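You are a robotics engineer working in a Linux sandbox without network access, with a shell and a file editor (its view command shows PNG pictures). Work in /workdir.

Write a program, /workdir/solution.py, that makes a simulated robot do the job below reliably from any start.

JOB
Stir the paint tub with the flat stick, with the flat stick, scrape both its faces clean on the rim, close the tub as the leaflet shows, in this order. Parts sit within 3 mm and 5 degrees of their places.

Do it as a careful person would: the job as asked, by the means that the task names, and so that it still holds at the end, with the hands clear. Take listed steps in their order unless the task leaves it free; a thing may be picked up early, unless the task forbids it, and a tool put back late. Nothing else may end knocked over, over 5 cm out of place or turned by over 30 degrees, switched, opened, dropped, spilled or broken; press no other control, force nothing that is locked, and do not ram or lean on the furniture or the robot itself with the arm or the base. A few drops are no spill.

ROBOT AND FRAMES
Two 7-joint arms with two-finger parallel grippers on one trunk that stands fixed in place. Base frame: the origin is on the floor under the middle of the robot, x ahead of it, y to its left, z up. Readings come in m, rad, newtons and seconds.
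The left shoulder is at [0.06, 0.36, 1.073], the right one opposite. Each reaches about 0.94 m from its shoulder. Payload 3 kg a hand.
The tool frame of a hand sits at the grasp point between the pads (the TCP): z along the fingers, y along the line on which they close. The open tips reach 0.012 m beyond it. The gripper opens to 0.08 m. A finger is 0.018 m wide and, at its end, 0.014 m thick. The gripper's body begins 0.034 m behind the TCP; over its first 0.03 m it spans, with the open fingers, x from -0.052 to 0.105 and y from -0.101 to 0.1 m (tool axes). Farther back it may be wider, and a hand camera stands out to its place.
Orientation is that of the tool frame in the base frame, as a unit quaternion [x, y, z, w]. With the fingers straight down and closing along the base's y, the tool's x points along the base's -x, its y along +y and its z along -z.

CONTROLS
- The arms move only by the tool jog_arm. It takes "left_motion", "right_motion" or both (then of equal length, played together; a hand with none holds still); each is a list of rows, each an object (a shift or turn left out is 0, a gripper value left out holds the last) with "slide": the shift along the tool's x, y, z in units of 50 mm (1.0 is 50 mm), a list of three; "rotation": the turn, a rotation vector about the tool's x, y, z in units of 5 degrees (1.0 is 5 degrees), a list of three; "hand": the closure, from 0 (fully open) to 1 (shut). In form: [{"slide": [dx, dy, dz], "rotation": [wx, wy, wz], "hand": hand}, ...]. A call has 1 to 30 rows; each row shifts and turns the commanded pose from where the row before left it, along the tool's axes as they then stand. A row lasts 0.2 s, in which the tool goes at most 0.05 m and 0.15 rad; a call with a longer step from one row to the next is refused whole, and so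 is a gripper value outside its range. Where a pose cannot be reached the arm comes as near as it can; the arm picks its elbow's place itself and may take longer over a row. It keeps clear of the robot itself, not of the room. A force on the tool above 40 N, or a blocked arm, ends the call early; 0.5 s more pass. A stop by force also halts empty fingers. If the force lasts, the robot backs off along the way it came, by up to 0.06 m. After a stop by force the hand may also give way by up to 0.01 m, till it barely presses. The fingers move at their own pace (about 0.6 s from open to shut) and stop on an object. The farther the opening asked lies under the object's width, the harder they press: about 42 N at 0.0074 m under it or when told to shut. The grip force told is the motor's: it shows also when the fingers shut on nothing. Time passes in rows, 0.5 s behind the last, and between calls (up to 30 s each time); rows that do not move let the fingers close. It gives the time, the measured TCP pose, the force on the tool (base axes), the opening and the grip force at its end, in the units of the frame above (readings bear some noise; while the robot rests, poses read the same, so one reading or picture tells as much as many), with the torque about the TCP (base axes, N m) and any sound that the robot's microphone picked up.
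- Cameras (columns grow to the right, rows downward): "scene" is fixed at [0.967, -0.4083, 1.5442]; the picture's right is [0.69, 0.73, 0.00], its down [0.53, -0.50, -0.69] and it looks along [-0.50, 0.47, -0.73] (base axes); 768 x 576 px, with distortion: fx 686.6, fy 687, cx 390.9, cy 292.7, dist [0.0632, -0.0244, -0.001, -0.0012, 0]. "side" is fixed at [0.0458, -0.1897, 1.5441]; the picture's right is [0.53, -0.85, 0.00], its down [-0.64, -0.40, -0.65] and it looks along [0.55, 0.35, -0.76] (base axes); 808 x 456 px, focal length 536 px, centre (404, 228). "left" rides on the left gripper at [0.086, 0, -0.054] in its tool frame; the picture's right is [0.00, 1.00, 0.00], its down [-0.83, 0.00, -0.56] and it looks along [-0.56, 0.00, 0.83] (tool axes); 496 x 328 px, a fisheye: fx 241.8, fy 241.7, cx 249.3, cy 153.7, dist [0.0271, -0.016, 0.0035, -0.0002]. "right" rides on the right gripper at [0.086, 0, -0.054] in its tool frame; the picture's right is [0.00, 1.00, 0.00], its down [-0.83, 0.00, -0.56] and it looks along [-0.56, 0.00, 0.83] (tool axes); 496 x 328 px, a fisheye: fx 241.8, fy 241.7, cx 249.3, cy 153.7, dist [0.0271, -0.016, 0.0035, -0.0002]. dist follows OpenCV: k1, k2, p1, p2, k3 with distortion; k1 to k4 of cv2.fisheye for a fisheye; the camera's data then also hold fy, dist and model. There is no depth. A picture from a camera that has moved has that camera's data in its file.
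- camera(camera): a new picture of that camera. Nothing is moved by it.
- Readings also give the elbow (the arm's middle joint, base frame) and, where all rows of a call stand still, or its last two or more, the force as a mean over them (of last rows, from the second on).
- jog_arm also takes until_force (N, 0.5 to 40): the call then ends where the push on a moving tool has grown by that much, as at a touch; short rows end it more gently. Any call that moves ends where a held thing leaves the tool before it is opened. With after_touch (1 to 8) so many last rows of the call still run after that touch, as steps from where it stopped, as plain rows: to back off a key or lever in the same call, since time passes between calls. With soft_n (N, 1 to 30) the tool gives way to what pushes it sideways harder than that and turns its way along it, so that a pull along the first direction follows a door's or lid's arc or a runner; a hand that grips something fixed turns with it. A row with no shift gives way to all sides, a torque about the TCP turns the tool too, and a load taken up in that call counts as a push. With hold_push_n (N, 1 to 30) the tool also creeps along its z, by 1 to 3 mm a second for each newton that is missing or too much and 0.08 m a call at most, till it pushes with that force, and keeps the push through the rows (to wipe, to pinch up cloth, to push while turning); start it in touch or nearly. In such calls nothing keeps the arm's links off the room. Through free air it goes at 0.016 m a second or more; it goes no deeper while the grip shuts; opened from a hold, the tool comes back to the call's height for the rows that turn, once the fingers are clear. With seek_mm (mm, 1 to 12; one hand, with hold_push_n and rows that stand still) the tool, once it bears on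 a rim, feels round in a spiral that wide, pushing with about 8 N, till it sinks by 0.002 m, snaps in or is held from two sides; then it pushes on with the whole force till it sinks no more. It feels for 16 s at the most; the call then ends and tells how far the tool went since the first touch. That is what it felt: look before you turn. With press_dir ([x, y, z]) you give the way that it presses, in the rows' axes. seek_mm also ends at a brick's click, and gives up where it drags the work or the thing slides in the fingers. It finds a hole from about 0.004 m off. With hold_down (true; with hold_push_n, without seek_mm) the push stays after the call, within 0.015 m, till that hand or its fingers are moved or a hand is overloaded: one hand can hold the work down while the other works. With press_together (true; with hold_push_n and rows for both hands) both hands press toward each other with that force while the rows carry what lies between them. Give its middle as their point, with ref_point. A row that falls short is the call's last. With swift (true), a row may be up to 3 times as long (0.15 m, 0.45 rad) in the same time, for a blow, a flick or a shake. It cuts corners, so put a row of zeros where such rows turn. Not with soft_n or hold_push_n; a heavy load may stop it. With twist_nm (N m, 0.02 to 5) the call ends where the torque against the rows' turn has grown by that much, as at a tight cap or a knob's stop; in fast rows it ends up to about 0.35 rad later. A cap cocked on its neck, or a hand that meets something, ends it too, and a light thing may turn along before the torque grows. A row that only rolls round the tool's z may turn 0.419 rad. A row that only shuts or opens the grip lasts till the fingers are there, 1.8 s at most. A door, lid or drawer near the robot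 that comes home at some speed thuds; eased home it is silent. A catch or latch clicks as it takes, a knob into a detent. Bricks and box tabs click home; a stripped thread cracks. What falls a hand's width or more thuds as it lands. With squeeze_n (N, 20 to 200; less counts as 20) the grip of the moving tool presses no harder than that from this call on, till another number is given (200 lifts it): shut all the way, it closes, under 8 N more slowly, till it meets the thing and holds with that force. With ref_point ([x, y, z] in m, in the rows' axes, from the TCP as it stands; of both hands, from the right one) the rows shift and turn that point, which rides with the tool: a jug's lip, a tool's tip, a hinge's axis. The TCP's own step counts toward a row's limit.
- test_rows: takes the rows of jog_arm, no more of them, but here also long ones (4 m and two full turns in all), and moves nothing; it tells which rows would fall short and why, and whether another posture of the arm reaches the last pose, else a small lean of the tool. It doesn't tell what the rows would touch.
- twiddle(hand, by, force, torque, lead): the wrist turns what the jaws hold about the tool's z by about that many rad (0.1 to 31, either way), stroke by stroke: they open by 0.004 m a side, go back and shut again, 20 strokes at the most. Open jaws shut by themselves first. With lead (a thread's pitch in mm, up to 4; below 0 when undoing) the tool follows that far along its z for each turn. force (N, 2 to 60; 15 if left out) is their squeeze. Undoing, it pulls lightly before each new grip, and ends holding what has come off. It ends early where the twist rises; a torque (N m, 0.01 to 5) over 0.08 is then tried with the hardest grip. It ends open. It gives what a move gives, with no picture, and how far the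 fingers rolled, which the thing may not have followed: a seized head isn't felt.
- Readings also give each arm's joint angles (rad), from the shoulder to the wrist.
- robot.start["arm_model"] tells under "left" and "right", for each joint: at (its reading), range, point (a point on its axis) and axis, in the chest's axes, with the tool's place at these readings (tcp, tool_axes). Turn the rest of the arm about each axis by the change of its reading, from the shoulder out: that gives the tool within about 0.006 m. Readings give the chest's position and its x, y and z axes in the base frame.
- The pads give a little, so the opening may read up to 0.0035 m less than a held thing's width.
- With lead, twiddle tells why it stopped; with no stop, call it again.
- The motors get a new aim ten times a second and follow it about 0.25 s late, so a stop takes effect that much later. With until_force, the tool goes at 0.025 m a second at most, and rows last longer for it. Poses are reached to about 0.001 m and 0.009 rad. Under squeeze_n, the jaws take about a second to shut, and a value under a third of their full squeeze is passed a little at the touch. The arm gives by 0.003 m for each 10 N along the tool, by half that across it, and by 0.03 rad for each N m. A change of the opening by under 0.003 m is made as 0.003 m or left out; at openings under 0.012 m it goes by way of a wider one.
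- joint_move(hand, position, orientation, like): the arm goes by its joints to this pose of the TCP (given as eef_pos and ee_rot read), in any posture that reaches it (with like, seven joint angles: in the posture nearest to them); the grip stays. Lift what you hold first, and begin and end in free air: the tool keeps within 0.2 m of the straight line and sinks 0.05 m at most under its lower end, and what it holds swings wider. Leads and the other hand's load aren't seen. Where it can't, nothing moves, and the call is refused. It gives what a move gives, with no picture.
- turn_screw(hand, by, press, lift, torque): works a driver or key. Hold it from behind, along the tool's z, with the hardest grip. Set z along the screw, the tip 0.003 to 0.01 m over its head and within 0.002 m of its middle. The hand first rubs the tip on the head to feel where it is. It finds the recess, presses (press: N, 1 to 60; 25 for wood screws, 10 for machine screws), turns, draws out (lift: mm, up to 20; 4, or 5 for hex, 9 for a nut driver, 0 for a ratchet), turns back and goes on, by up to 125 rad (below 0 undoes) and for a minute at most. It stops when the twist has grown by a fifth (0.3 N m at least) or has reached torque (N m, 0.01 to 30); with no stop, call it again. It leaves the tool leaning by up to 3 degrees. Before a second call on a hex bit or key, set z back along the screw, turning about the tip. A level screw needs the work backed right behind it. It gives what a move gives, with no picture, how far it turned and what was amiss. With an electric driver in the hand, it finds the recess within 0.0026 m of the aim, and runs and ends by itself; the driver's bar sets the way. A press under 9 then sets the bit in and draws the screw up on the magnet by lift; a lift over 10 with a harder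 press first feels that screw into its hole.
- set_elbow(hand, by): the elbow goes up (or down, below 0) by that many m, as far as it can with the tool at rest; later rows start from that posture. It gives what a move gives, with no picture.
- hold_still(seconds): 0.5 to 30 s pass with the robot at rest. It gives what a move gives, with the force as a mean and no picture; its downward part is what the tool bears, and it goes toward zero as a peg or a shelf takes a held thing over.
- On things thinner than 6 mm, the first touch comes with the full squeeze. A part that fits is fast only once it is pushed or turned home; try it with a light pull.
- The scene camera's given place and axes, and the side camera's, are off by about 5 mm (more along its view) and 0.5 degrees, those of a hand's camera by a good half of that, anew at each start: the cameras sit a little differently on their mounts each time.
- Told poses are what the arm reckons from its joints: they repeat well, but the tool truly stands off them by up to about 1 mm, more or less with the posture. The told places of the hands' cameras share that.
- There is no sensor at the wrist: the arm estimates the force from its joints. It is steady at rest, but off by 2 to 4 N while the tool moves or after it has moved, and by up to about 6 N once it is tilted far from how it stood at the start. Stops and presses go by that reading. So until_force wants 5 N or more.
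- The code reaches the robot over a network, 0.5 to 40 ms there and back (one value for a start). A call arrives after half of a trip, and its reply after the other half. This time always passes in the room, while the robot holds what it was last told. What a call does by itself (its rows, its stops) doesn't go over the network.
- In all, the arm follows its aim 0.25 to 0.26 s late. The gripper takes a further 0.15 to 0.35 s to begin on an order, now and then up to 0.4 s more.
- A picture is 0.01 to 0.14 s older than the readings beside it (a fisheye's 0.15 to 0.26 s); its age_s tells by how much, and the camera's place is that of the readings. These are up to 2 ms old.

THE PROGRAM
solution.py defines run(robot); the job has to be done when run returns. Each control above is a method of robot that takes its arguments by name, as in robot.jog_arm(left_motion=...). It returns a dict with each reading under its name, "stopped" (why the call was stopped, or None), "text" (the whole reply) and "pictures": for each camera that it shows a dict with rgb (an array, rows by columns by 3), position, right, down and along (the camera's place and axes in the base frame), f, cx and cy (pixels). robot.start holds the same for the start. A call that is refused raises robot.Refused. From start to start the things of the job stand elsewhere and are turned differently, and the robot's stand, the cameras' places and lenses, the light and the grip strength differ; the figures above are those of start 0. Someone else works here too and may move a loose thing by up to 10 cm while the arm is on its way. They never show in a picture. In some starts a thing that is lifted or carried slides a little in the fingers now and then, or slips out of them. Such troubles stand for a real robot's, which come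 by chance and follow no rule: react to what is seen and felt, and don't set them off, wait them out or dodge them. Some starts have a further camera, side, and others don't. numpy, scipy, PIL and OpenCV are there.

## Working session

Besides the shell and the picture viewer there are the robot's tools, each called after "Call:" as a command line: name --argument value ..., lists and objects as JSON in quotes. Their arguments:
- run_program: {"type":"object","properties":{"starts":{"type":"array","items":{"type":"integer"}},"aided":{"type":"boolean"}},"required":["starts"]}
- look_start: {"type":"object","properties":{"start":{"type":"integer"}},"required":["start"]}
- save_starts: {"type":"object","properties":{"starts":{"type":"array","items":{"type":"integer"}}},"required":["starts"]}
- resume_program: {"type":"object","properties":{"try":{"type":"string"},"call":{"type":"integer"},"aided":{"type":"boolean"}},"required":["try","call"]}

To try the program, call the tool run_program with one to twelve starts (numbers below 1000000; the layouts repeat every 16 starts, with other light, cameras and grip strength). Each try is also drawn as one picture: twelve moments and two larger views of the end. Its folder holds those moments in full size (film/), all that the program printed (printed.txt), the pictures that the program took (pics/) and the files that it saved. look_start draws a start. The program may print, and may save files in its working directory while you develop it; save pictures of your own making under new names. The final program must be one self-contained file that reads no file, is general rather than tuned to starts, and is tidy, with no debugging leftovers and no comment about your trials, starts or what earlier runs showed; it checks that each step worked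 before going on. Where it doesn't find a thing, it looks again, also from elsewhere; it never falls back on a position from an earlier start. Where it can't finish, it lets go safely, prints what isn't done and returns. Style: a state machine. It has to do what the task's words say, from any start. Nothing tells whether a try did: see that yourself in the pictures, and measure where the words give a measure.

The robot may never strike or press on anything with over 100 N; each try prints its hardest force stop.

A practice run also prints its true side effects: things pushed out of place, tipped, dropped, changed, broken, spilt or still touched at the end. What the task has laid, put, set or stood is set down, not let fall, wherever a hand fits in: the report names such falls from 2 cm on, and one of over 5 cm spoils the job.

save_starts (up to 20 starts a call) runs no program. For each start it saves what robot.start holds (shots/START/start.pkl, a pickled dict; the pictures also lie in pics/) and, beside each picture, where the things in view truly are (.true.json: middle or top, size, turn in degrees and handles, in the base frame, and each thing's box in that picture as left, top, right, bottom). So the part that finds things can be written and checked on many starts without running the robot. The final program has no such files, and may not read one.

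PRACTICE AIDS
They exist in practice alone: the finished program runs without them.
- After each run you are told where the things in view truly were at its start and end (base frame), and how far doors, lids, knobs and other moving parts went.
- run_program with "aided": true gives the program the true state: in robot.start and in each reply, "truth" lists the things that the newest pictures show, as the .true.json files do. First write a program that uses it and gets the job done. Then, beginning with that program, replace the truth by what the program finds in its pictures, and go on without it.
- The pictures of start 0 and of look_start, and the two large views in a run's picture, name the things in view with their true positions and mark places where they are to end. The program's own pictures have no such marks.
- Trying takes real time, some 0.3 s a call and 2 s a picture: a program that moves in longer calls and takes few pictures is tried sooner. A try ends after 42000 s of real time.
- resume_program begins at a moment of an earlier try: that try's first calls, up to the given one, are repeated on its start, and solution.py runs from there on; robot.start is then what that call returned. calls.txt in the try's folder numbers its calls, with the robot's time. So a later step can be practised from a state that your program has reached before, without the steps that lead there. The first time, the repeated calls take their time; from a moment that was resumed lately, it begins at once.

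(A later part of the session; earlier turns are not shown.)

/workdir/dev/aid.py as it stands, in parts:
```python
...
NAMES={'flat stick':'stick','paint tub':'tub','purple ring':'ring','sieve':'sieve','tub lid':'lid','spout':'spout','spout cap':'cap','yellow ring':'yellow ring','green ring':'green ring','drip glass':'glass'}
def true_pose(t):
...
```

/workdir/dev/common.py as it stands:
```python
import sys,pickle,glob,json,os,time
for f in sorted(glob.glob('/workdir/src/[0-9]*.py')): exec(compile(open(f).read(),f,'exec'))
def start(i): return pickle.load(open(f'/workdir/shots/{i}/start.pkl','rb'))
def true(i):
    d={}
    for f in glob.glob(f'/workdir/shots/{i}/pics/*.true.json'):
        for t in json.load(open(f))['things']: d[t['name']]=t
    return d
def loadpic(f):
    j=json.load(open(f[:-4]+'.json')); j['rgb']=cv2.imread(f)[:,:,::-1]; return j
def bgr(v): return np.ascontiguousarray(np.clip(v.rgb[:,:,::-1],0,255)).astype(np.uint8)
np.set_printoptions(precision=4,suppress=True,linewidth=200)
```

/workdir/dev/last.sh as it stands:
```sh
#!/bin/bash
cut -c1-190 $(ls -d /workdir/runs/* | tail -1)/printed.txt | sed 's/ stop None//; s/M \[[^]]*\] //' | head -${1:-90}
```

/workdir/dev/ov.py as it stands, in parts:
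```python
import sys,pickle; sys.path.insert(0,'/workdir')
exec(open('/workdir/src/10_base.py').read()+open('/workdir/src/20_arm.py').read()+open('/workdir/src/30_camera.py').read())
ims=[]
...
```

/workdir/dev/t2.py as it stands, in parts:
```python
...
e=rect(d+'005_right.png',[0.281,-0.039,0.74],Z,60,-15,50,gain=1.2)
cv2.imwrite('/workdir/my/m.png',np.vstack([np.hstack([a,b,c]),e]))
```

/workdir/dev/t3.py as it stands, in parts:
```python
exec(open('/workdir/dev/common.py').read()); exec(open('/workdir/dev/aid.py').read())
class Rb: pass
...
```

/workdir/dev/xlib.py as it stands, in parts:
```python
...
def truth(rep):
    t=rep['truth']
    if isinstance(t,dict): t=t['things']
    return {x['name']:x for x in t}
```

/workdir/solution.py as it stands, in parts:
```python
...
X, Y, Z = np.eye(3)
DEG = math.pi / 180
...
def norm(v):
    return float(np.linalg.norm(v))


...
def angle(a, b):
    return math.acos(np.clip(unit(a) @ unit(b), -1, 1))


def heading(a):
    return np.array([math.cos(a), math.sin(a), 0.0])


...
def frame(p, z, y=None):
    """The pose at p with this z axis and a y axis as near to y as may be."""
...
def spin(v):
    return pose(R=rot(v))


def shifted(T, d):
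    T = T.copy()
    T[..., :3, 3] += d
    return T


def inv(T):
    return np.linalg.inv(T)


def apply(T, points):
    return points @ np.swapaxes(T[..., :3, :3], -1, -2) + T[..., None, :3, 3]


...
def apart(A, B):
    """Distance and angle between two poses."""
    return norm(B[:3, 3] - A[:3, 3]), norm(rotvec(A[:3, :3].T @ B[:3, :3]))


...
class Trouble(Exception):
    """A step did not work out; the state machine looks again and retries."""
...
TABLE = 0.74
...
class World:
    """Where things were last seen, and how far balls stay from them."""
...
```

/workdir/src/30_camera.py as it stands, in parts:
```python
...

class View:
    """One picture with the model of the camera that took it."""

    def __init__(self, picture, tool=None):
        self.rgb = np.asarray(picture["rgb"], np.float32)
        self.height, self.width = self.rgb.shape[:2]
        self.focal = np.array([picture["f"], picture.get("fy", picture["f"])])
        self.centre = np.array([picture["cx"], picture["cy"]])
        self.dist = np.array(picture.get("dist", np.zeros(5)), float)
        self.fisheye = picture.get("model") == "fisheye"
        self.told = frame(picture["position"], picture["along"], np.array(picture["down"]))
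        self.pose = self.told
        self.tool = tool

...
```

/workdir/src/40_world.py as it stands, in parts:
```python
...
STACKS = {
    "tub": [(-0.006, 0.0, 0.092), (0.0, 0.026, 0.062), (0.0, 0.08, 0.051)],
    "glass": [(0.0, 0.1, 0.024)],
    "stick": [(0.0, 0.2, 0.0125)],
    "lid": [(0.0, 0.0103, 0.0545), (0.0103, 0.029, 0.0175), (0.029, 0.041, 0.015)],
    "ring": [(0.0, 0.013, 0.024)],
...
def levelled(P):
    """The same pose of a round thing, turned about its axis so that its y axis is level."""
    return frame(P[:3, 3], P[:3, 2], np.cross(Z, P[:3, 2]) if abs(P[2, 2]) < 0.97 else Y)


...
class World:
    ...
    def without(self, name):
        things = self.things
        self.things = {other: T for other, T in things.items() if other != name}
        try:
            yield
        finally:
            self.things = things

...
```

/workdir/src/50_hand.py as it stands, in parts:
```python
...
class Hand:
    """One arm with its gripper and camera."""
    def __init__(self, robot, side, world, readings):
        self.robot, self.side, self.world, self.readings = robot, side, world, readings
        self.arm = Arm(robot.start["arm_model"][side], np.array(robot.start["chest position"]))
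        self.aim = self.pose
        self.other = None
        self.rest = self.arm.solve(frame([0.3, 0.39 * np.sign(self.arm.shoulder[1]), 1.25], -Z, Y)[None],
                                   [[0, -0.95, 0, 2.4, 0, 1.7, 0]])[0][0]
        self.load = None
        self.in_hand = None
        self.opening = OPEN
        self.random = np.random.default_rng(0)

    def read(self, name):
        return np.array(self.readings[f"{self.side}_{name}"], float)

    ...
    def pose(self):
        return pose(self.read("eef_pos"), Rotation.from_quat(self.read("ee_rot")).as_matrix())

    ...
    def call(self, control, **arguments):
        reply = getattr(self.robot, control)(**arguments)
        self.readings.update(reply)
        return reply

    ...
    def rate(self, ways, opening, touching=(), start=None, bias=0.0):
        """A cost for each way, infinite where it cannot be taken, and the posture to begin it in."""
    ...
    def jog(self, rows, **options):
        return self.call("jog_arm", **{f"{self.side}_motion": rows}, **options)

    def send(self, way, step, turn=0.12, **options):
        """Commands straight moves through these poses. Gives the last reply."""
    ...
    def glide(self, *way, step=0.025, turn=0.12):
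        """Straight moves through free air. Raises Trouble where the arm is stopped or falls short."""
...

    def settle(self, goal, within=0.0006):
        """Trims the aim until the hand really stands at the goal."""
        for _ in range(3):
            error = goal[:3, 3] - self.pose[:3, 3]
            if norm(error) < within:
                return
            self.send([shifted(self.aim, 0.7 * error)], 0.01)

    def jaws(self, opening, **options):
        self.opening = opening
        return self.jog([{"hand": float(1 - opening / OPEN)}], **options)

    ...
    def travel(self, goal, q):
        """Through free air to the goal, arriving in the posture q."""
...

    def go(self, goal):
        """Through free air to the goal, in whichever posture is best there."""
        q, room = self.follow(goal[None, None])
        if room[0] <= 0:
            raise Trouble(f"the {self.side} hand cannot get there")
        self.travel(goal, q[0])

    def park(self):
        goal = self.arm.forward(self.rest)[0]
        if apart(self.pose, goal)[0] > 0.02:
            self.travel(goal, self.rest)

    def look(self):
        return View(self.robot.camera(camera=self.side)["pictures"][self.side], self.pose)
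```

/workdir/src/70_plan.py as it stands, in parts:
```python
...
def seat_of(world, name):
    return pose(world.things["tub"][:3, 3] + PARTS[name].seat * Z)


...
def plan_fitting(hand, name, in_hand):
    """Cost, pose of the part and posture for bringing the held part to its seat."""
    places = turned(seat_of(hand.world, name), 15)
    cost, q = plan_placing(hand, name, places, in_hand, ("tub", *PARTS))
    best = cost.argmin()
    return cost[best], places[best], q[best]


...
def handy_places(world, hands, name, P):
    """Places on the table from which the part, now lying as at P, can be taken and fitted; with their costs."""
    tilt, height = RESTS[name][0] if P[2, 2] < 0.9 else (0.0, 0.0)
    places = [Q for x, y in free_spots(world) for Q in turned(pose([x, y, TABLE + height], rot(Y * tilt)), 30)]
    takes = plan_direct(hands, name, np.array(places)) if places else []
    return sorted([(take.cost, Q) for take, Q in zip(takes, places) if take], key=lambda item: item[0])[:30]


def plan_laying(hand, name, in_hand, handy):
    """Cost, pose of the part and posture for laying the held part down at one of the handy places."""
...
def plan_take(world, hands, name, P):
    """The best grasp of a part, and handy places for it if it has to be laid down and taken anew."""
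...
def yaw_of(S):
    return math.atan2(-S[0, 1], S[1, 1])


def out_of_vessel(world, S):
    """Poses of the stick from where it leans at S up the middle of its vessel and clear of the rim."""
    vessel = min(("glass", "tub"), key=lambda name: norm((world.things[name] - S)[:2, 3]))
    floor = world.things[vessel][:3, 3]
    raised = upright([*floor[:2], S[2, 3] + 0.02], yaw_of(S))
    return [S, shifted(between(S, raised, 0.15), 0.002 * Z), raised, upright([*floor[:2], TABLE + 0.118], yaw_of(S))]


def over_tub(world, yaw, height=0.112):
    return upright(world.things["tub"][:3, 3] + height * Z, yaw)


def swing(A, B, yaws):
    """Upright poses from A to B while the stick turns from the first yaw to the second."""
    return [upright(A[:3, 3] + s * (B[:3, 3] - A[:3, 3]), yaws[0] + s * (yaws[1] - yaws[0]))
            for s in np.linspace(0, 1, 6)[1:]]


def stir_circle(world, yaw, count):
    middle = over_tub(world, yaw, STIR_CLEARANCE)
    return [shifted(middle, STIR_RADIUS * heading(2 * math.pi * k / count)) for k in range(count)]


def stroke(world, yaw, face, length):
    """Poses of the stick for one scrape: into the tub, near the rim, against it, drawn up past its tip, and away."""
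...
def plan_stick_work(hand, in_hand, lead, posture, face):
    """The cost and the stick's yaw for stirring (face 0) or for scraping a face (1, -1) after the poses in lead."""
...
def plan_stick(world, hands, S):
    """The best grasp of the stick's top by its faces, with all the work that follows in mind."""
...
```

```bash
cd /workdir && python3 - <<'E'
s=open('src/50_hand.py').read()
s=s.replace('''        self.other = None
''','''        self.mount = inv(self.pose) @ View(robot.start["pictures"][side], self).told
        self.other = None
''')
s=s.replace('''        self.mount = inv(self.pose) @ View(robot.start["pictures"][side], self).told
''','''        self.mount = inv(self.pose) @ camera_pose(robot.start["pictures"][side])
''')
old=s[s.index("    def go(self, goal):"):s.index("    def park(self):")]
new='''    def go(self, goals, bias=0.0):
        """Through free air to the easiest of the goals. Gives its index, or None where none can be reached."""
        cost, q = self.rate(goals[:, None], self.opening, bias=bias)
        cost += 0.05 * np.abs(q - self.joints).sum(1)
        best = cost.argmin()
        if not np.isfinite(cost[best]):
            return None
        self.other.park()
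        self.travel(goals[best], q[best])
        return best

'''
s=s.replace(old,new)
s=s.replace('''        if apart(self.pose, goal)[0] > 0.02:
''','''        if not self.load and apart(self.pose, goal)[0] > 0.02:
''')
old=s[s.index("    def look(self):"):]
new='''    def look(self):
        return View(self.robot.camera(camera=self.side)["pictures"][self.side], self)
'''
s=s.replace(old,new)
s=s.replace('''    def settle(self''','''    def feel(self, goal, force, step=0.004):
        """A slow straight move that ends at a touch. Tells whether there was one."""
        reply = self.send([goal], step, until_force=force)
        if self.load and not self.holds():
            raise Trouble(f"the {self.load} has left the {self.side} hand")
        return bool(reply["stopped"])

    def holds(self):
        return self.load is not None and self.width > max(self.grip - 0.004, 0.0008)

    def settle(self''')
s=s.replace('''        self.in_hand = None
''','''        self.in_hand = None
        self.grip = 0.0
''')
open('src/50_hand.py','w').write(s)
s=open('src/30_camera.py').read()
s=s.replace('''class View:''','''def camera_pose(picture):
    return frame(picture["position"], picture["along"], np.array(picture["down"]))


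class View:''')
s=s.replace("def __init__(self, picture, tool=None):","def __init__(self, picture, hand=None):")
s=s.replace('''frame(picture["position"], picture["along"], np.array(picture["down"]))
        self.pose''','''camera_pose(picture)
        self.pose''').replace("self.tool = tool","self.tool = hand.pose if hand else None")
open('src/30_camera.py','w').write(s)
E
cat > src/80_job.py <<'E'
# ---------------------------------------------------------------- the job

STICK_STEPS = ("stir the paint", "scrape the stick", "put the stick back")
STIR_TURNS = 14
TRIES_A_STEP = 6


class Job:
    """The state machine. Each state is a method that gives the next state, or None at the end."""

    def __init__(self, robot):
        self.world = World()
        readings = dict(robot.start)
        self.hands = [Hand(robot, side, self.world, readings) for side in ("left", "right")]
        self.hands[0].other, self.hands[1].other = self.hands[::-1]
        self.sight = Sight(self.world, self.hands)
        self.todo = [*STICK_STEPS, *PARTS]
        self.hand = self.hands[0]
        self.handy = None
        self.stick_in_glass = None
        self.tries = 0

    def run(self):
        state = self.survey
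        while state:
            try:
                state = state()
            except Trouble as trouble:
                print(trouble)
                self.tries += 1
                state = self.recover if self.tries < TRIES_A_STEP else self.give_up

    def done(self):
        self.todo.pop(0)
        self.tries = 0
        return self.decide

    # -- states: choosing

    def survey(self):
        for hand in self.hands:
            hand.park()
        self.sight.survey()
        return self.decide

    def decide(self):
        if not self.todo:
            return self.finish
        step = self.todo[0]
        if step in PARTS:
            return self.take_part if not self.hand.load else self.lay_part if self.handy else self.fit_part
        if not self.hand.load:
            return self.take_stick
        return (self.stir, self.scrape, self.put_stick_back)[STICK_STEPS.index(step)]

    # -- states: the stick

    def take_stick(self):
        self.sight.inspect("stick")
        S = self.world.things["stick"]
        with self.world.without("stick"):
            take = plan_stick(self.world, self.hands, S)
        self.grasp("stick", take, 0.002)
        hand, S = self.hand, self.hand.pose @ self.hand.in_hand
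        self.stick_in_glass = self.stick_in_glass or (S, self.world.things["glass"][:3, 3])
        self.carry(*out_of_vessel(self.world, S)[1:], step=0.012)
        return self.decide

    def stir(self):
        yaw = self.bring_stick_over_tub(0)
        middle, circle = over_tub(self.world, yaw, STIR_CLEARANCE), stir_circle(self.world, yaw, 14)
        if self.hand.feel(middle @ inv(self.hand.in_hand), 8, 0.005):
            raise Trouble("the stick met something on its way into the paint")
        self.carry(*circle * STIR_TURNS, middle, step=0.03)
        self.carry(over_tub(self.world, yaw), step=0.012)
        if self.sight.paint_streaky(self.hand):
            raise Trouble("the paint is not even yet")
        return self.done()

    def scrape(self):
        for face, length in ((1, LONG_STROKE), (-1, LONG_STROKE), (1, SHORT_STROKE), (-1, SHORT_STROKE)):
            yaw = self.bring_stick_over_tub(face)
            inside, near, against, past, away = stroke(self.world, yaw, face, length)
            self.carry(inside, near, step=0.012)
            self.carry(against, past, away, step=0.006)
            self.carry(over_tub(self.world, yaw))
        if self.sight.stick_wet(self.hand):
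            raise Trouble("the stick is not clean yet")
        return self.done()

    def put_stick_back(self):
        hand, (S, glass) = self.hand, self.stick_in_glass
        self.sight.inspect("glass")
        way = out_of_vessel(self.world, shifted(S, self.world.things["glass"][:3, 3] - glass))[::-1]
        now = hand.pose @ hand.in_hand
        self.carry(*swing(now, way[0], (self.stick_yaw, self.stick_yaw_at_glass)))
        self.sight.check_held(hand)
        if hand.feel(way[1] @ inv(hand.in_hand), 7, 0.005):
            raise Trouble("the stick met something on its way into the glass")
        self.carry(way[2], step=0.005)
        self.release(STICK_OPENING)
        self.sight.check_released(hand, "stick")
        return self.done()

    # -- states: the parts

    def take_part(self):
        name = self.todo[0]
        self.sight.inspect(name)
        P = self.world.things[name]
        with self.world.without(name):
            take, self.handy = plan_take(self.world, self.hands, name, P)
        self.grasp(name, take, PARTS[name].width)
        self.hand.glide(shifted(self.hand.pose, LIFT), step=0.015)
        return self.decide

    def lay_part(self):
        hand, name = self.hand, self.hand.load
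        cost, place, posture = plan_laying(hand, name, hand.in_hand, self.handy)
        if not np.isfinite(cost):
            raise Trouble(f"no place to lay the {name} down")
        hand.travel(shifted(place @ inv(hand.in_hand), LIFT), posture)
        self.carry(shifted(place, 0.015 * Z), step=0.015)
        hand.feel(shifted(place @ inv(hand.in_hand), -0.002 * Z), 5, 0.002)
        self.release(hand.grip + JAW_ROOM)
        self.handy = None
        self.tries += 0.5
        return self.decide

    def fit_part(self):
        hand, name = self.hand, self.hand.load
        part = PARTS[name]
        self.sight.check_held(hand)
        cost, seat, posture = plan_fitting(hand, name, hand.in_hand)
        if not np.isfinite(cost):
            self.handy = handy_places(self.world, self.hands, name, hand.pose @ hand.in_hand)
            return self.lay_part
        hand.travel(shifted(seat @ inv(hand.in_hand), LIFT), posture)
        for _ in range(2):
            self.sight.check_held(hand)
            seat[:3, 3] = self.sight.find_seat(hand, name)
            self.carry(shifted(seat, (part.entry + 0.006) * Z), step=0.012)
        goal = seat @ inv(hand.in_hand)
        hand.settle(shifted(goal, (part.entry + 0.006) * Z))
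        self.lower(goal)
        if part.clicks and not self.press():
            raise Trouble(f"the {name} did not click")
        self.release(hand.grip + JAW_ROOM)
        self.sight.check_released(hand, name)
        return self.done()

    # -- states: trouble and the end

    def recover(self):
        hand = self.hand
        if hand.load and not hand.holds():
            hand.load = self.handy = None
        hand.aim = hand.pose
        if hand.load:
            low = (hand.pose @ hand.in_hand)[2, 3]
            hand.glide(shifted(hand.pose, max(TABLE + (0.118 if hand.load == "stick" else 0.16) - low, 0) * Z), step=0.012)
            return self.decide
        hand.jaws(max(hand.opening, hand.width + JAW_ROOM))
        hand.glide(hand.pose @ BACK)
        hand.call("hold_still", seconds=3)
        return self.survey

    def finish(self):
        for hand in self.hands:
            hand.park()
        print("The paint is stirred, the stick is scraped and the tub is closed.")

    def give_up(self):
        print("Not done:", ", ".join(step if step in STICK_STEPS else f"fit the {step}" for step in self.todo))

    # -- shared moves

    def carry(self, *places, step=0.025):
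        """Moves the held thing through these poses."""
        self.hand.glide(*(np.array(places) @ inv(self.hand.in_hand)), step=step)

    def grasp(self, name, take, width):
        hand = self.hand = take.hand
        planned = self.world.things[name]
        hand.other.park()
        hand.jaws(take.opening)
        hand.travel(planned @ take.grasp @ BACK, take.posture)
        for standoff in (pose([0, 0, -0.025]), pose()):
            self.sight.find_again(hand, name)
            distance, turn = apart(planned, self.world.things[name])
            if distance > 0.008 or turn > 15 * DEG:
                raise Trouble(f"the {name} is not where it was")
            G = self.world.things[name] @ take.grasp
            if hand.feel(G @ standoff, 8, 0.005):
                raise Trouble(f"the {hand.side} hand met something on its way to the {name}")
        hand.settle(G)
        hand.jaws(0)
        if not 0.4 * width < hand.width < width + 0.012:
            hand.jaws(take.opening)
            raise Trouble(f"the {hand.side} hand did not get the {name}")
        P = self.world.things.pop(name)
        hand.load, hand.grip, hand.opening, hand.in_hand = name, hand.width, hand.width, inv(hand.pose) @ P
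        if name == "stick":
            self.stick_yaw = self.stick_yaw_at_glass = yaw_of(P)

    def release(self, opening):
        hand = self.hand
        self.world.things[hand.load] = hand.pose @ hand.in_hand
        hand.load = None
        hand.jaws(opening)
        hand.glide(hand.aim @ BACK, step=0.012)

    def bring_stick_over_tub(self, face):
        hand = self.hand
        self.sight.check_held(hand)
        now = hand.pose @ hand.in_hand
        cost, yaw = plan_stick_work(hand, hand.in_hand, [now], hand.joints, face)
        if not np.isfinite(cost):
            raise Trouble("the stick cannot be worked from this grasp")
        self.carry(*swing(now, over_tub(self.world, 0), (yaw_of(now), yaw)))
        self.stick_yaw += yaw - yaw_of(now)
        return yaw

    def lower(self, goal):
        """Lets the held part down onto its seat, feeling for the way in where it comes to rest too high."""
        hand = self.hand
        deep = shifted(hand.aim, (goal[2, 3] - hand.pose[2, 3] - 0.003) * Z)
        hand.feel(deep, 8, 0.003)
        if hand.pose[2, 3] - goal[2, 3] > 0.003:
            down = hand.aim[:3, :3].T @ -Z
            hand.jog([{}] * 5, hold_push_n=8, seek_mm=4, press_dir=down.tolist())
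            hand.aim = hand.pose
            hand.feel(shifted(hand.pose, (goal[2, 3] - hand.pose[2, 3] - 0.003) * Z), 8, 0.003)
        if hand.pose[2, 3] - goal[2, 3] > 0.003:
            raise Trouble(f"the {hand.load} does not go down to its seat")

    def press(self):
        """Pushes the held part straight down, harder and harder, till it clicks. Tells whether it did."""
        hand = self.hand
        unloaded = hand.read("force")[2]
        for _ in range(9):
            clicked = "heard" in hand.send([shifted(hand.aim, -0.003 * Z)], 0.0015)["text"]
            if clicked or hand.read("force")[2] - unloaded > 30:
                break
        hand.send([shifted(hand.pose, -0.001 * Z)], 0.004)
        return clicked


def run(robot):
    Job(robot).run()
E
cat > dev/sight_aided.py <<'E'
import pickle, time as _time
REC=[]
class Sight:
    def __init__(self,world,hands):
        self.world,self.hands=world,hands; self.robot=hands[0].robot; self.truth={}; self.surveyed=False
        self.note(self.robot.start)
    def note(self,rep):
        for t in rep['truth']:
            if t['name']=='leaflet':
                if t['centre'][0]<0.9: self.truth['leaflet']=true_pose(t)
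            elif t['name'] in NAMES: self.truth[NAMES[t['name']]]=true_pose(t)
    def shot(self,hand,tag):
        rep=self.robot.camera(camera=hand.side); self.note(rep); pic=dict(rep['pictures'][hand.side])
        pic['png']=cv2.imencode('.png',pic.pop('rgb')[:,:,::-1])[1].tobytes()
        REC.append(dict(tag=tag,side=hand.side,pic=pic,tool=hand.pose,width=hand.width,load=hand.load,in_hand=hand.in_hand,truth=dict(self.truth),seen=[NAMES.get(t['name'],t['name']) for t in rep['truth']],time=hand.readings['time_s']))
    def observe(self,hand,target,eyes,tag,bias=0.0,rolls=range(0,360,30)):
        goals=np.array([frame(e,target-e,-Z+0.01*X)@spin(Z*r*DEG)@inv(hand.mount) for e in eyes for r in rolls])
        i=hand.go(goals,np.repeat(np.broadcast_to(bias,len(eyes)),len(rolls)))
        if i is None: print('   no view',tag); return None
        self.shot(hand,tag); return i//len(rolls)
    def absorb(self):
        for k,v in self.truth.items():
            if k=='leaflet': self.world.leaflet=v
            elif all(h.load!=k for h in self.hands): self.world.things[k]=v
    def survey(self):
        L,R=self.hands
        for hand,eye,target in ((L,(0.42,0.10),(0.45,0.16)),(L,(0.68,0.10),(0.75,0.13)),(R,(0.66,-0.17),(0.73,-0.06)),(R,(0.42,-0.14),(0.45,-0.05))):
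            self.observe(hand,np.array([*target,TABLE]),[np.array([*eye,1.17])],'high')
        self.note(self.robot.camera(camera='scene')); self.absorb()
        if self.surveyed: return
        self.surveyed=True; c=self.world.things['tub'][:3,3]; self.world.wall=c[1]+0.58
        self.world.footholds=[T[:2,3] for T in self.world.things.values()]
        az=np.arange(0,360,15)*DEG
        for hand in (R,L):
            used=[]
            for k in range(4):
                bias=sum((4*np.exp(-(np.angle(np.exp(1j*(az-u)))/0.9)**2) for u in used),0*az)
                i=self.observe(hand,c+0.03*Z,[c+0.16*heading(a)+0.26*Z for a in az],'tub',bias,rolls=(180,))
                if i is not None: used.append(az[i])
            print('   tub views',hand.side,np.round(np.array(used)/DEG))
        self.absorb()
    def inspect(self,name):
        held=[h for h in self.hands if h.load]
        if held: self.shot(held[0],'inspect '+name); self.absorb(); return
        P=self.world.things[name]; az=np.arange(0,360,15)*DEG
        if name=='stick':
            c=apply(P,0.12*Z[None])[0]; used=[]
            for k in range(2):
                bias=sum((6*np.cos(az-u)**2 for u in used),0*az)
                i=self.observe(self.hands[0],c,[c+0.17*heading(a)+0.15*Z for a in az],'inspect stick',bias,rolls=(180,150,210))
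                if i is not None: used.append(az[i])
        elif name=='cap':
            c=apply(P,0.01*Z[None])[0]; hand=self.hands[int(c[1]<0.03)]
            self.observe(hand,c,[c+0.1*heading(a)+0.11*Z for a in az],'inspect cap',4*np.sin(az-yaw_of(P))**2,rolls=(180,150,210))
        self.absorb()
    def find_again(self,hand,name):
        self.shot(hand,'again '+name); old=self.world.things[name]; self.absorb()
    def check_held(self,hand):
        self.shot(hand,'held '+hand.load)
        if hand.load in REC[-1]['seen']:
            P=self.truth[hand.load]; was=hand.pose@hand.in_hand
            mid=(0.182 if hand.load=='stick' else 0.012)*Z[None]
            d=apply(P,mid)[0]-apply(was,mid)[0]; a=angle(P[:3,2],was[:3,2])
            if norm(d)>0.002 or a>2*DEG:
                print('   HELD off',hand.load,hand.pose[:3,:3].T@d*1000,round(a/DEG,1))
                hand.in_hand=inv(hand.pose)@frame(P[:3,3],P[:3,2],was[:3,1])
    def find_seat(self,hand,name): 
        self.world.things['tub']=self.truth['tub']; return seat_of(self.world,name)[:3,3]
    def check_released(self,hand,name):
        self.shot(hand,'released '+name); self.absorb(); T=self.truth[name]; print('   released',name,T[:3,3]-(self.truth['glass'][:3,3] if name=='stick' else seat_of(self.world,name)[:3,3]),round(angle(T[:3,2],Z)/DEG))
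    def paint_streaky(self,hand): self.shot(hand,'paint'); return False
    def stick_wet(self,hand):
        S=hand.pose@hand.in_hand; c=apply(S,0.06*Z[None])[0]; other=hand.other
        for face in (1,-1):
            az=yaw_of(S)+face*math.pi/2+np.arange(-50,51,10)*DEG
            goals=np.array([frame(e,c-e,-Z)@spin(Z*r*DEG)@inv(other.mount) for e in [c+0.27*heading(a)+0.12*Z for a in az] for r in (180,150,210)])
            i=other.go(goals)
            if i is not None: self.shot(other,'face %d'%face)
        other.park(); return False
E
cat > dev/log.py <<'E'
import pickle as _pickle, traceback as _tb, time as _t
def _wrap(name):
    f=getattr(Job,name)
    def g(self,*a,**k):
        print('>',name,self.todo[:1],'t',self.hand.readings['time_s']); return f(self,*a,**k)
    setattr(Job,name,g)
for _n in ('survey','take_stick','stir','scrape','put_stick_back','take_part','lay_part','fit_part','recover','finish','give_up'): _wrap(_n)
_grasp=Job.grasp
def _g(self,name,take,width):
    G=self.world.things[name]@take.grasp
    print('   take',take.hand.side,'cost %.2f'%take.cost,'lean',round(math.atan2(take.grasp[2,0],-take.grasp[2,2])/DEG),'skew',round(math.asin(min(1,abs(take.grasp[2,1])))/DEG),'roll',round(math.asin(G[2,1])/DEG),'staged' if self.handy else '')
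    _grasp(self,name,take,width); print('   width',self.hand.width,'grip',self.hand.read('grasp_force'))
Job.grasp=_g
_call=Hand.call
def _c(self,control,**a):
    r=_call(self,control,**a)
    extra=[x for x in r['text'].split('\n') if x and not x.startswith(('left_','right_','time_s','chest','left joints','right joints'))]
    if r['stopped'] or extra: print('      %s t %.1f'%(self.side[0],r['time_s']),self.pose[:3,3],'F',self.read('force'),'w',self.width,str(r['stopped'])[:50] if r['stopped'] else '',[e[:110] for e in extra if not (r['stopped'] and r['stopped'] in e)] or '')
    return r
Hand.call=_c
_run=run
def run(robot):
    try: _run(robot)
    except Exception: print(_tb.format_exc())
    finally: _pickle.dump(REC,open('rec.pkl','wb'))
E
cat > dev/mka.sh <<'E'
#!/bin/bash
cd /workdir; cat src/[1-5]*.py src/70*.py dev/aid.py dev/sight_aided.py src/80*.py dev/log.py "$@" > solution.py
E
chmod +x dev/mka.sh; dev/mka.sh; python3 -c "import solution"; sed -i 's/src\/\[0-9\]\*.py/src\/[0-9]*.py/' dev/common.py
```

```text
(no output)
```

Call:
run_program --starts '[16]' --aided true

```text
start 16: the program ran to its end; ended at 495 s after 292 calls; force stops 0; side effects: tub spout is still touched; picture: runs/015_start16/film.png
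truly, at the start (base frame, m): flat stick middle [0.682, 0.089, 0.849], turned -80.0 degrees; paint tub middle [0.56, 0.018, 0.786], turned 0.0 degrees; purple ring middle [0.409, 0.037, 0.746], turned 7.0 degrees; sieve middle [0.513, 0.142, 0.755], turned -89.0 degrees; tub lid middle [0.416, -0.095, 0.76], turned 171.0 degrees; spout middle [0.774, -0.023, 0.76], turned -125.0 degrees; spout cap middle [0.708, -0.084, 0.748], turned 80.0 degrees; leaflet middle [0.516, 0.347, 0.873], turned -9.0 degrees; drip glass middle [0.685, 0.072, 0.79], turned 10.0 degrees; yellow ring middle [0.375, 0.133, 0.746], turned 0.0 degrees
truly, at the end (base frame, m): flat stick middle [0.683, 0.089, 0.849], turned -80.0 degrees; paint tub middle [0.56, 0.018, 0.786], turned 1.0 degrees; purple ring middle [0.56, 0.017, 0.836], turned 7.0 degrees; sieve middle [0.561, 0.018, 0.852], turned -66.0 degrees; tub lid middle [0.56, 0.018, 0.839], turned -173.0 degrees; spout middle [0.559, 0.017, 0.895], turned 15.0 degrees; spout cap middle [0.708, -0.084, 0.748], turned 80.0 degrees; drip glass middle [0.685, 0.072, 0.79], turned 10.0 degrees; yellow ring middle [0.375, 0.133, 0.746], turned 0.0 degrees; green ring middle [0.335, 0.053, 0.746], turned 0.0 degrees; leaflet middle [0.516, 0.347, 0.873], turned -9.0 degrees
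ecover ['spout'] t 373.9
> survey ['spout'] t 379.6
> take_part ['spout'] t 404.3
   take right cost 2.66 lean -70 skew 0 roll 0 
   width 0.032 grip 31.0
> fit_part ['spout'] t 419.9
   HELD off spout [ 8.6883 11.1169 12.3251] 26.4
   HELD off spout [-18.7265  -1.9592   2.2175] 88.1
   HELD off spout [19.8682  2.5829 -3.5938] 96.9
      r t 440.5 [0.5683 0.0144 0.8933] F [-5.2  1.5 -0.6] w 0.0312 stopped in row 4 (right hand): the force on the to 
      r t 457.7 [0.567  0.0214 0.8926] F [-7.1  3.6  8.4] w 0.0312  ['the right tool went since the first touch: [-0.0016, 0.007, -0.0004]']
      r t 458.8 [0.5677 0.0205 0.8928] F [-4.2  0.9  3.1] w 0.0312 stopped in row 3 (right hand): the force on the to 
the spout does not go down to its seat
> recover ['spout'] t 458.8
> fit_part ['spout'] t 460.2
   HELD off spout [-18.214   -1.6005   3.6408] 86.8
   HELD off spout [19.3528  1.1299 -5.2549] 96.0
      r t 468.7 [0.5615 0.0257 0.9007] F [ 0.   3.5 -2.5] w 0.0312  ['right hand out of reach, approached as far as the arm can: row 14 (row 14: the arm is stretched; short by 0.00']
      r t 469.5 [0.5617 0.0258 0.9003] F [-1.3  3.5 -3.3] w 0.0312  ['right hand out of reach, approached as far as the arm can: row 1 (row 1: the arm is stretched; short by 0.003 ']
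the right hand fell short by 0.005 m
> recover ['spout'] t 469.5
> fit_part ['spout'] t 470.7
   HELD off spout [-20.0475  -0.7736   4.9241] 96.9
   HELD off spout [19.503   0.2805 -4.3678] 95.0
      r t 482.0 [0.5614 0.0249 0.8986] F [-0.9  0.9 -1.3] w 0.0312  ['right hand out of reach, approached as far as the arm can: row 14 (row 14: the arm is stretched; short by 0.00']
      r t 482.8 [0.5613 0.0252 0.8983] F [ 0.4  0.4 -2.1] w 0.0312  ['right hand out of reach, approached as far as the arm can: row 1 (row 1: the arm is stretched; short by 0.004 ']
the right hand fell short by 0.003 m
> recover ['spout'] t 482.8
> fit_part ['spout'] t 484.0
   HELD off spout [-19.1604  -0.7458   5.2841] 93.2
   HELD off spout [19.4982  1.3131 -5.5226] 93.9
      r t 494.5 [0.561  0.0241 0.8993] F [-2.3  3.1 -2.3] w 0.0312  ['right hand out of reach, approached as far as the arm can: row 14 (row 14: the arm is stretched; short by 0.00']
      r t 495.3 [0.561  0.025  0.8996] F [-2.1  3.  -3.1] w 0.0312  ['right hand out of reach, approached as far as the arm can: row 1 (row 1: the arm is stretched; short by 0.005 ']
the right hand fell short by 0.005 m
> give_up ['spout'] t 495.3
Not done: fit the spout, fit the cap
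```

```bash
cd /workdir && dev/last.sh 75; ls runs/015_start16
```

```text
> survey ['stir the paint'] t 0.0
   tub views right [240.   0. 135.  60.]
   tub views left [135.  15. 240. 315.]
> take_stick ['stir the paint'] t 71.0
   take left cost 0.17 lean 0 skew 0 roll 14 
   width 0.0016 grip 31.0
> stir ['stir the paint'] t 85.4
> scrape ['scrape the stick'] t 138.6
> put_stick_back ['put the stick back'] t 196.3
   released stick [ 0.0022 -0.0068  0.012 ] 14
> take_part ['lid'] t 210.0
   take left cost 0.00 lean 0 skew 0 roll 0 
   width 0.0348 grip 31.5
> fit_part ['lid'] t 221.8
      l t 230.0 [0.5614 0.0187 0.8455] F [1.1 1.7 0.2] w 0.0348 stopped in row 6 (left hand): the force on the too 
      l t 233.5 [0.5612 0.0183 0.8442] F [-2.7  3.9 14.4] w 0.0352  ['heard: snap']
   released lid [0.     0.     0.0005] 0
> take_part ['ring'] t 237.5
   take left cost 0.01 lean 0 skew 0 roll 0 
   width 0.0468 grip 31.5
> fit_part ['ring'] t 250.1
   released ring [0.    0.    0.001] 0
> take_part ['sieve'] t 262.5
   take left cost 0.04 lean 0 skew 0 roll 0 
   width 0.028 grip 31.0
> fit_part ['sieve'] t 278.6
      l t 287.9 [0.5613 0.0178 0.8716] F [-0.8  0.4  0.8] w 0.028 stopped in row 11 (left hand): the force on the to 
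   released sieve [0. 0. 0.] 0
> take_part ['spout'] t 290.7
   take right cost 0.83 lean -50 skew 0 roll 0 
the spout is not where it was
> recover ['spout'] t 301.6
> survey ['spout'] t 307.6
> take_part ['spout'] t 331.2
   take right cost 2.62 lean -80 skew 0 roll 0 staged
   width 0.0212 grip 30.4
> lay_part ['spout'] t 349.4
      r t 358.2 [ 0.4137 -0.0882  0.7615] F [ 1.4 -0.4 -0.6] w 0.0208 stopped in row 9 (right hand): the force on the to 
> take_part ['spout'] t 361.0
   take right cost 2.62 lean -80 skew 0 roll 0 staged
the spout is not where it was
> recover ['spout'] t 373.9
> survey ['spout'] t 379.6
> take_part ['spout'] t 404.3
   take right cost 2.66 lean -70 skew 0 roll 0 
   width 0.032 grip 31.0
> fit_part ['spout'] t 419.9
   HELD off spout [ 8.6883 11.1169 12.3251] 26.4
   HELD off spout [-18.7265  -1.9592   2.2175] 88.1
   HELD off spout [19.8682  2.5829 -3.5938] 96.9
      r t 440.5 [0.5683 0.0144 0.8933] F [-5.2  1.5 -0.6] w 0.0312 stopped in row 4 (right hand): the force on the to 
      r t 457.7 [0.567  0.0214 0.8926] F [-7.1  3.6  8.4] w 0.0312  ['the right tool went since the first touch: [-0.0016, 0.007, -0.0004]']
      r t 458.8 [0.5677 0.0205 0.8928] F [-4.2  0.9  3.1] w 0.0312 stopped in row 3 (right hand): the force on the to 
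the spout does not go down to its seat
> recover ['spout'] t 458.8
> fit_part ['spout'] t 460.2
   HELD off spout [-18.214   -1.6005   3.6408] 86.8
   HELD off spout [19.3528  1.1299 -5.2549] 96.0
      r t 468.7 [0.5615 0.0257 0.9007] F [ 0.   3.5 -2.5] w 0.0312  ['right hand out of reach, approached as far as the arm can: row 14 (row 14: the arm is stretched; short by 0.00']
      r t 469.5 [0.5617 0.0258 0.9003] F [-1.3  3.5 -3.3] w 0.0312  ['right hand out of reach, approached as far as the arm can: row 1 (row 1: the arm is stretched; short by 0.003 ']
the right hand fell short by 0.005 m
> recover ['spout'] t 469.5
> fit_part ['spout'] t 470.7
   HELD off spout [-20.0475  -0.7736   4.9241] 96.9
   HELD off spout [19.503   0.2805 -4.3678] 95.0
      r t 482.0 [0.5614 0.0249 0.8986] F [-0.9  0.9 -1.3] w 0.0312  ['right hand out of reach, approached as far as the arm can: row 14 (row 14: the arm is stretched; short by 0.00']
      r t 482.8 [0.5613 0.0252 0.8983] F [ 0.4  0.4 -2.1] w 0.0312  ['right hand out of reach, approached as far as the arm can: row 1 (row 1: the arm is stretched; short by 0.004 ']
the right hand fell short by 0.003 m
> recover ['spout'] t 482.8
> fit_part ['spout'] t 484.0
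   HELD off spout [-19.1604  -0.7458   5.2841] 93.2
   HELD off spout [19.4982  1.3131 -5.5226] 93.9
      r t 494.5 [0.561  0.0241 0.8993] F [-2.3  3.1 -2.3] w 0.0312  ['right hand out of reach, approached as far as the arm can: row 14 (row 14: the arm is stretched; short by 0.00']
      r t 495.3 [0.561  0.025  0.8996] F [-2.1  3.  -3.1] w 0.0312  ['right hand out of reach, approached as far as the arm can: row 1 (row 1: the arm is stretched; short by 0.005 ']
the right hand fell short by 0.005 m
calls.txt
film
film.png
pics
printed.txt
rec.pkl
solution.py
```

```bash
cd /workdir && cat > dev/rec.py <<'E'
exec(open('/workdir/dev/common.py').read())
def load(run):
    d=glob.glob(f'/workdir/runs/{run:03d}_*')[0]; R=pickle.load(open(d+'/rec.pkl','rb'))
    for r in R: r['pic']['rgb']=cv2.imdecode(np.frombuffer(r['pic']['png'],np.uint8),1)[:,:,::-1]
    return R
def sheet(ims,labels,cols=4,scale=1.0,out='/workdir/my/m.png'):
    ims=[cv2.resize(np.ascontiguousarray(i),None,fx=scale,fy=scale,interpolation=cv2.INTER_CUBIC if scale>1 else cv2.INTER_AREA) for i in ims]
    h=max(i.shape[0] for i in ims); w=max(i.shape[1] for i in ims); rows=(len(ims)+cols-1)//cols
    M=np.zeros((rows*h,cols*w,3),np.uint8)
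    for k,(im,l) in enumerate(zip(ims,labels)):
        cv2.putText(im,str(l),(4,14),0,0.45,(0,255,0),1); M[k//cols*h:k//cols*h+im.shape[0],k%cols*w:k%cols*w+im.shape[1]]=im
    cv2.imwrite(out,M)
def show(R,idx,cols=4,scale=1.0): sheet([R[i]['pic']['rgb'][:,:,::-1].copy() for i in idx],[f"{i} {R[i]['tag']}" for i in idx],cols,scale)
E
python3 - <<'E'
exec(open('/workdir/dev/rec.py').read())
R=load(15); last=None
for i,r in enumerate(R[:72]):
    P=r['truth']['spout']; c=apply(P,0.0255*Z[None])[0]; s=f"{c.round(3)} yaw {math.atan2(P[1,2],P[0,2])/DEG:.0f} tilt {angle(P[:3,2],Z)/DEG:.0f}"
    if s!=last: print(i,r['tag'],r['time'],'spout' in r['seen'],s)
    last=s
print([(i,r['tag']) for i,r in enumerate(R[:66])])
show(R,[i for i,r in enumerate(R) if r['tag'] in('again spout','held spout')][:8],4,0.8)
E
```

```text
0 high 7.6 True [ 0.774 -0.023  0.76 ] yaw -125 tilt 90
44 again spout 301.6 True [ 0.767 -0.111  0.761] yaw 57 tilt 90
51 again spout 373.9 True [ 0.412 -0.055  0.756] yaw -164 tilt 121
58 held spout 419.9 True [ 0.427 -0.059  0.83 ] yaw -178 tilt 98
59 held spout 430.1 True [0.561 0.019 0.942] yaw -87 tilt 88
60 held spout 433.3 True [0.56  0.018 0.892] yaw 90 tilt 97
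61 held spout 460.2 True [0.561 0.023 0.925] yaw -88 tilt 87
62 held spout 465.2 True [0.561 0.018 0.942] yaw -164 tilt 96
63 held spout 470.7 True [0.559 0.017 0.926] yaw 16 tilt 88
64 held spout 478.4 True [0.56  0.019 0.942] yaw -165 tilt 95
65 held spout 484.0 True [0.558 0.017 0.926] yaw 15 tilt 87
66 held spout 490.9 True [0.561 0.017 0.943] yaw -165 tilt 94
[(0, 'high'), (1, 'high'), (2, 'high'), (3, 'high'), (4, 'tub'), (5, 'tub'), (6, 'tub'), (7, 'tub'), (8, 'tub'), (9, 'tub'), (10, 'tub'), (11, 'tub'), (12, 'inspect stick'), (13, 'inspect stick'), (14, 'again stick'), (15, 'again stick'), (16, 'held stick'), (17, 'paint'), (18, 'held stick'), (19, 'held stick'), (20, 'held stick'), (21, 'held stick'), (22, 'face 1'), (23, 'inspect glass'), (24, 'held stick'), (25, 'released stick'), (26, 'again lid'), (27, 'again lid'), (28, 'held lid'), (29, 'held lid'), (30, 'held lid'), (31, 'released lid'), (32, 'again ring'), (33, 'again ring'), (34, 'held ring'), (35, 'held ring'), (36, 'held ring'), (37, 'released ring'), (38, 'again sieve'), (39, 'again sieve'), (40, 'held sieve'), (41, 'held sieve'), (42, 'held sieve'), (43, 'released sieve'), (44, 'again spout'), (45, 'high'), (46, 'high'), (47, 'high'), (48, 'high'), (49, 'again spout'), (50, 'again spout'), (51, 'again spout'), (52, 'high'), (53, 'high'), (54, 'high'), (55, 'high'), (56, 'again spout'), (57, 'again spout'), (58, 'held spout'), (59, 'held spout'), (60, 'held spout'), (61, 'held spout'), (62, 'held spout'), (63, 'held spout'), (64, 'held spout'), (65, 'held spout')]
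```

View /workdir/my/m.png

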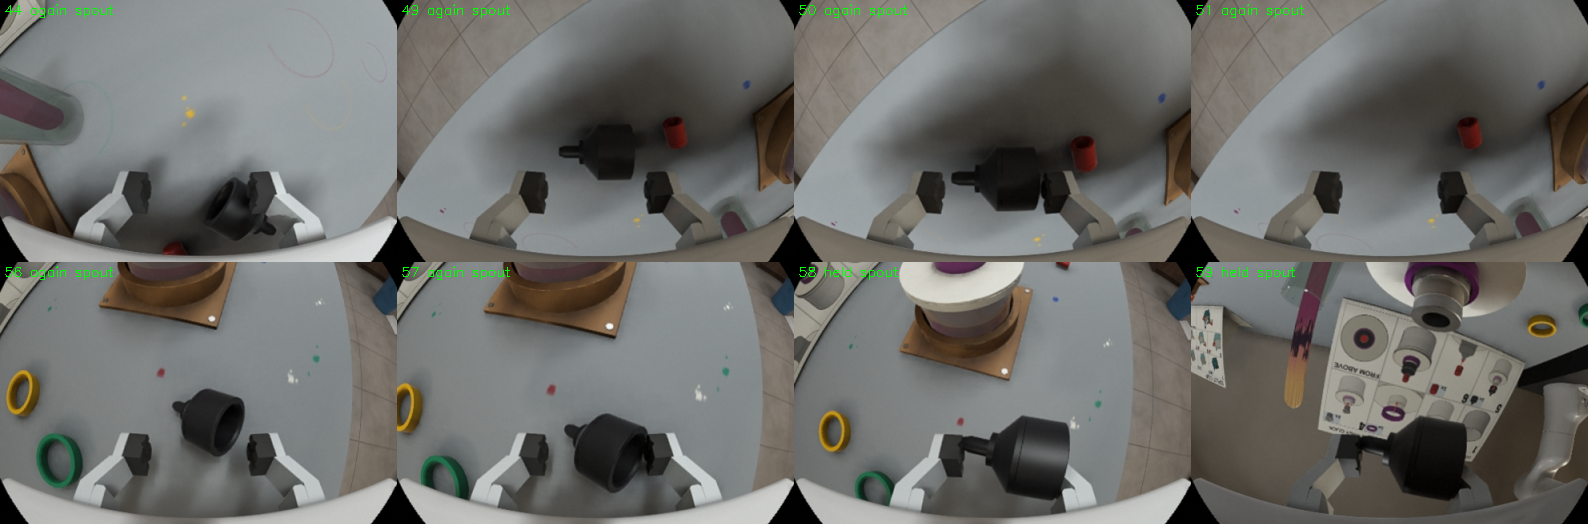

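```bash
cd /workdir && python3 - <<'E'
s=open('dev/sight_aided.py').read()
s=s.replace("        P=self.world.things[name]; az=np.arange(0,360,15)*DEG\n","        self.note(self.robot.camera(camera='scene')); self.absorb(); P=self.world.things[name]; az=np.arange(0,360,15)*DEG\n")
s=s.replace("""            if norm(d)>0.002 or a>2*DEG:
                print('   HELD off',hand.load,hand.pose[:3,:3].T@d*1000,round(a/DEG,1))
                hand.in_hand=inv(hand.pose)@frame(P[:3,3],P[:3,2],was[:3,1])""","""            if hand.load in('spout','cap'):
                mid=STACKS[hand.load][-1][1]/2*Z[None]; d=apply(P,mid)[0]-apply(was,mid)[0]; a=abs(angle(P[:3,2],Z)-angle(was[:3,2],Z))
                if norm(d)>0.002 or a>2*DEG: print('   HELD off',hand.load,hand.pose[:3,:3].T@d*1000,round(a/DEG,1)); hand.in_hand=inv(hand.pose)@shifted(was,d)
            elif norm(d)>0.002 or a>2*DEG:
                print('   HELD off',hand.load,hand.pose[:3,:3].T@d*1000,round(a/DEG,1))
                hand.in_hand=inv(hand.pose)@frame(P[:3,3],P[:3,2],was[:3,1])""")
s=s.replace("""            elif all(h.load!=k for h in self.hands): self.world.things[k]=v""","""            elif all(h.load!=k for h in self.hands):
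                old=self.world.things.get(k)
                if k in('spout','cap') and old is not None and abs(v[2,2])<0.9 and abs(old[2,2])<0.9:
                    mid=STACKS[k][-1][1]/2*Z[None]; d=apply(v,mid)[0]-apply(old,mid)[0]
                    if norm(d)<0.02:
                        u=heading(yaw_of(old))*math.sqrt(1-v[2,2]**2)+Z*v[2,2]; v=levelled(frame(apply(v,mid)[0]-u*mid[0,2],u))
                    else: print('   MOVED',k,d)
                elif old is not None and norm((v-old)[:3,3])>0.004: print('   MOVED',k,(v-old)[:3,3])
                self.world.things[k]=v""")
open('dev/sight_aided.py','w').write(s)
E
echo "TRIES_A_STEP=3" > /tmp/e.py; dev/mka.sh /tmp/e.py; python3 -c "import solution"
```

```text
(no output)
```

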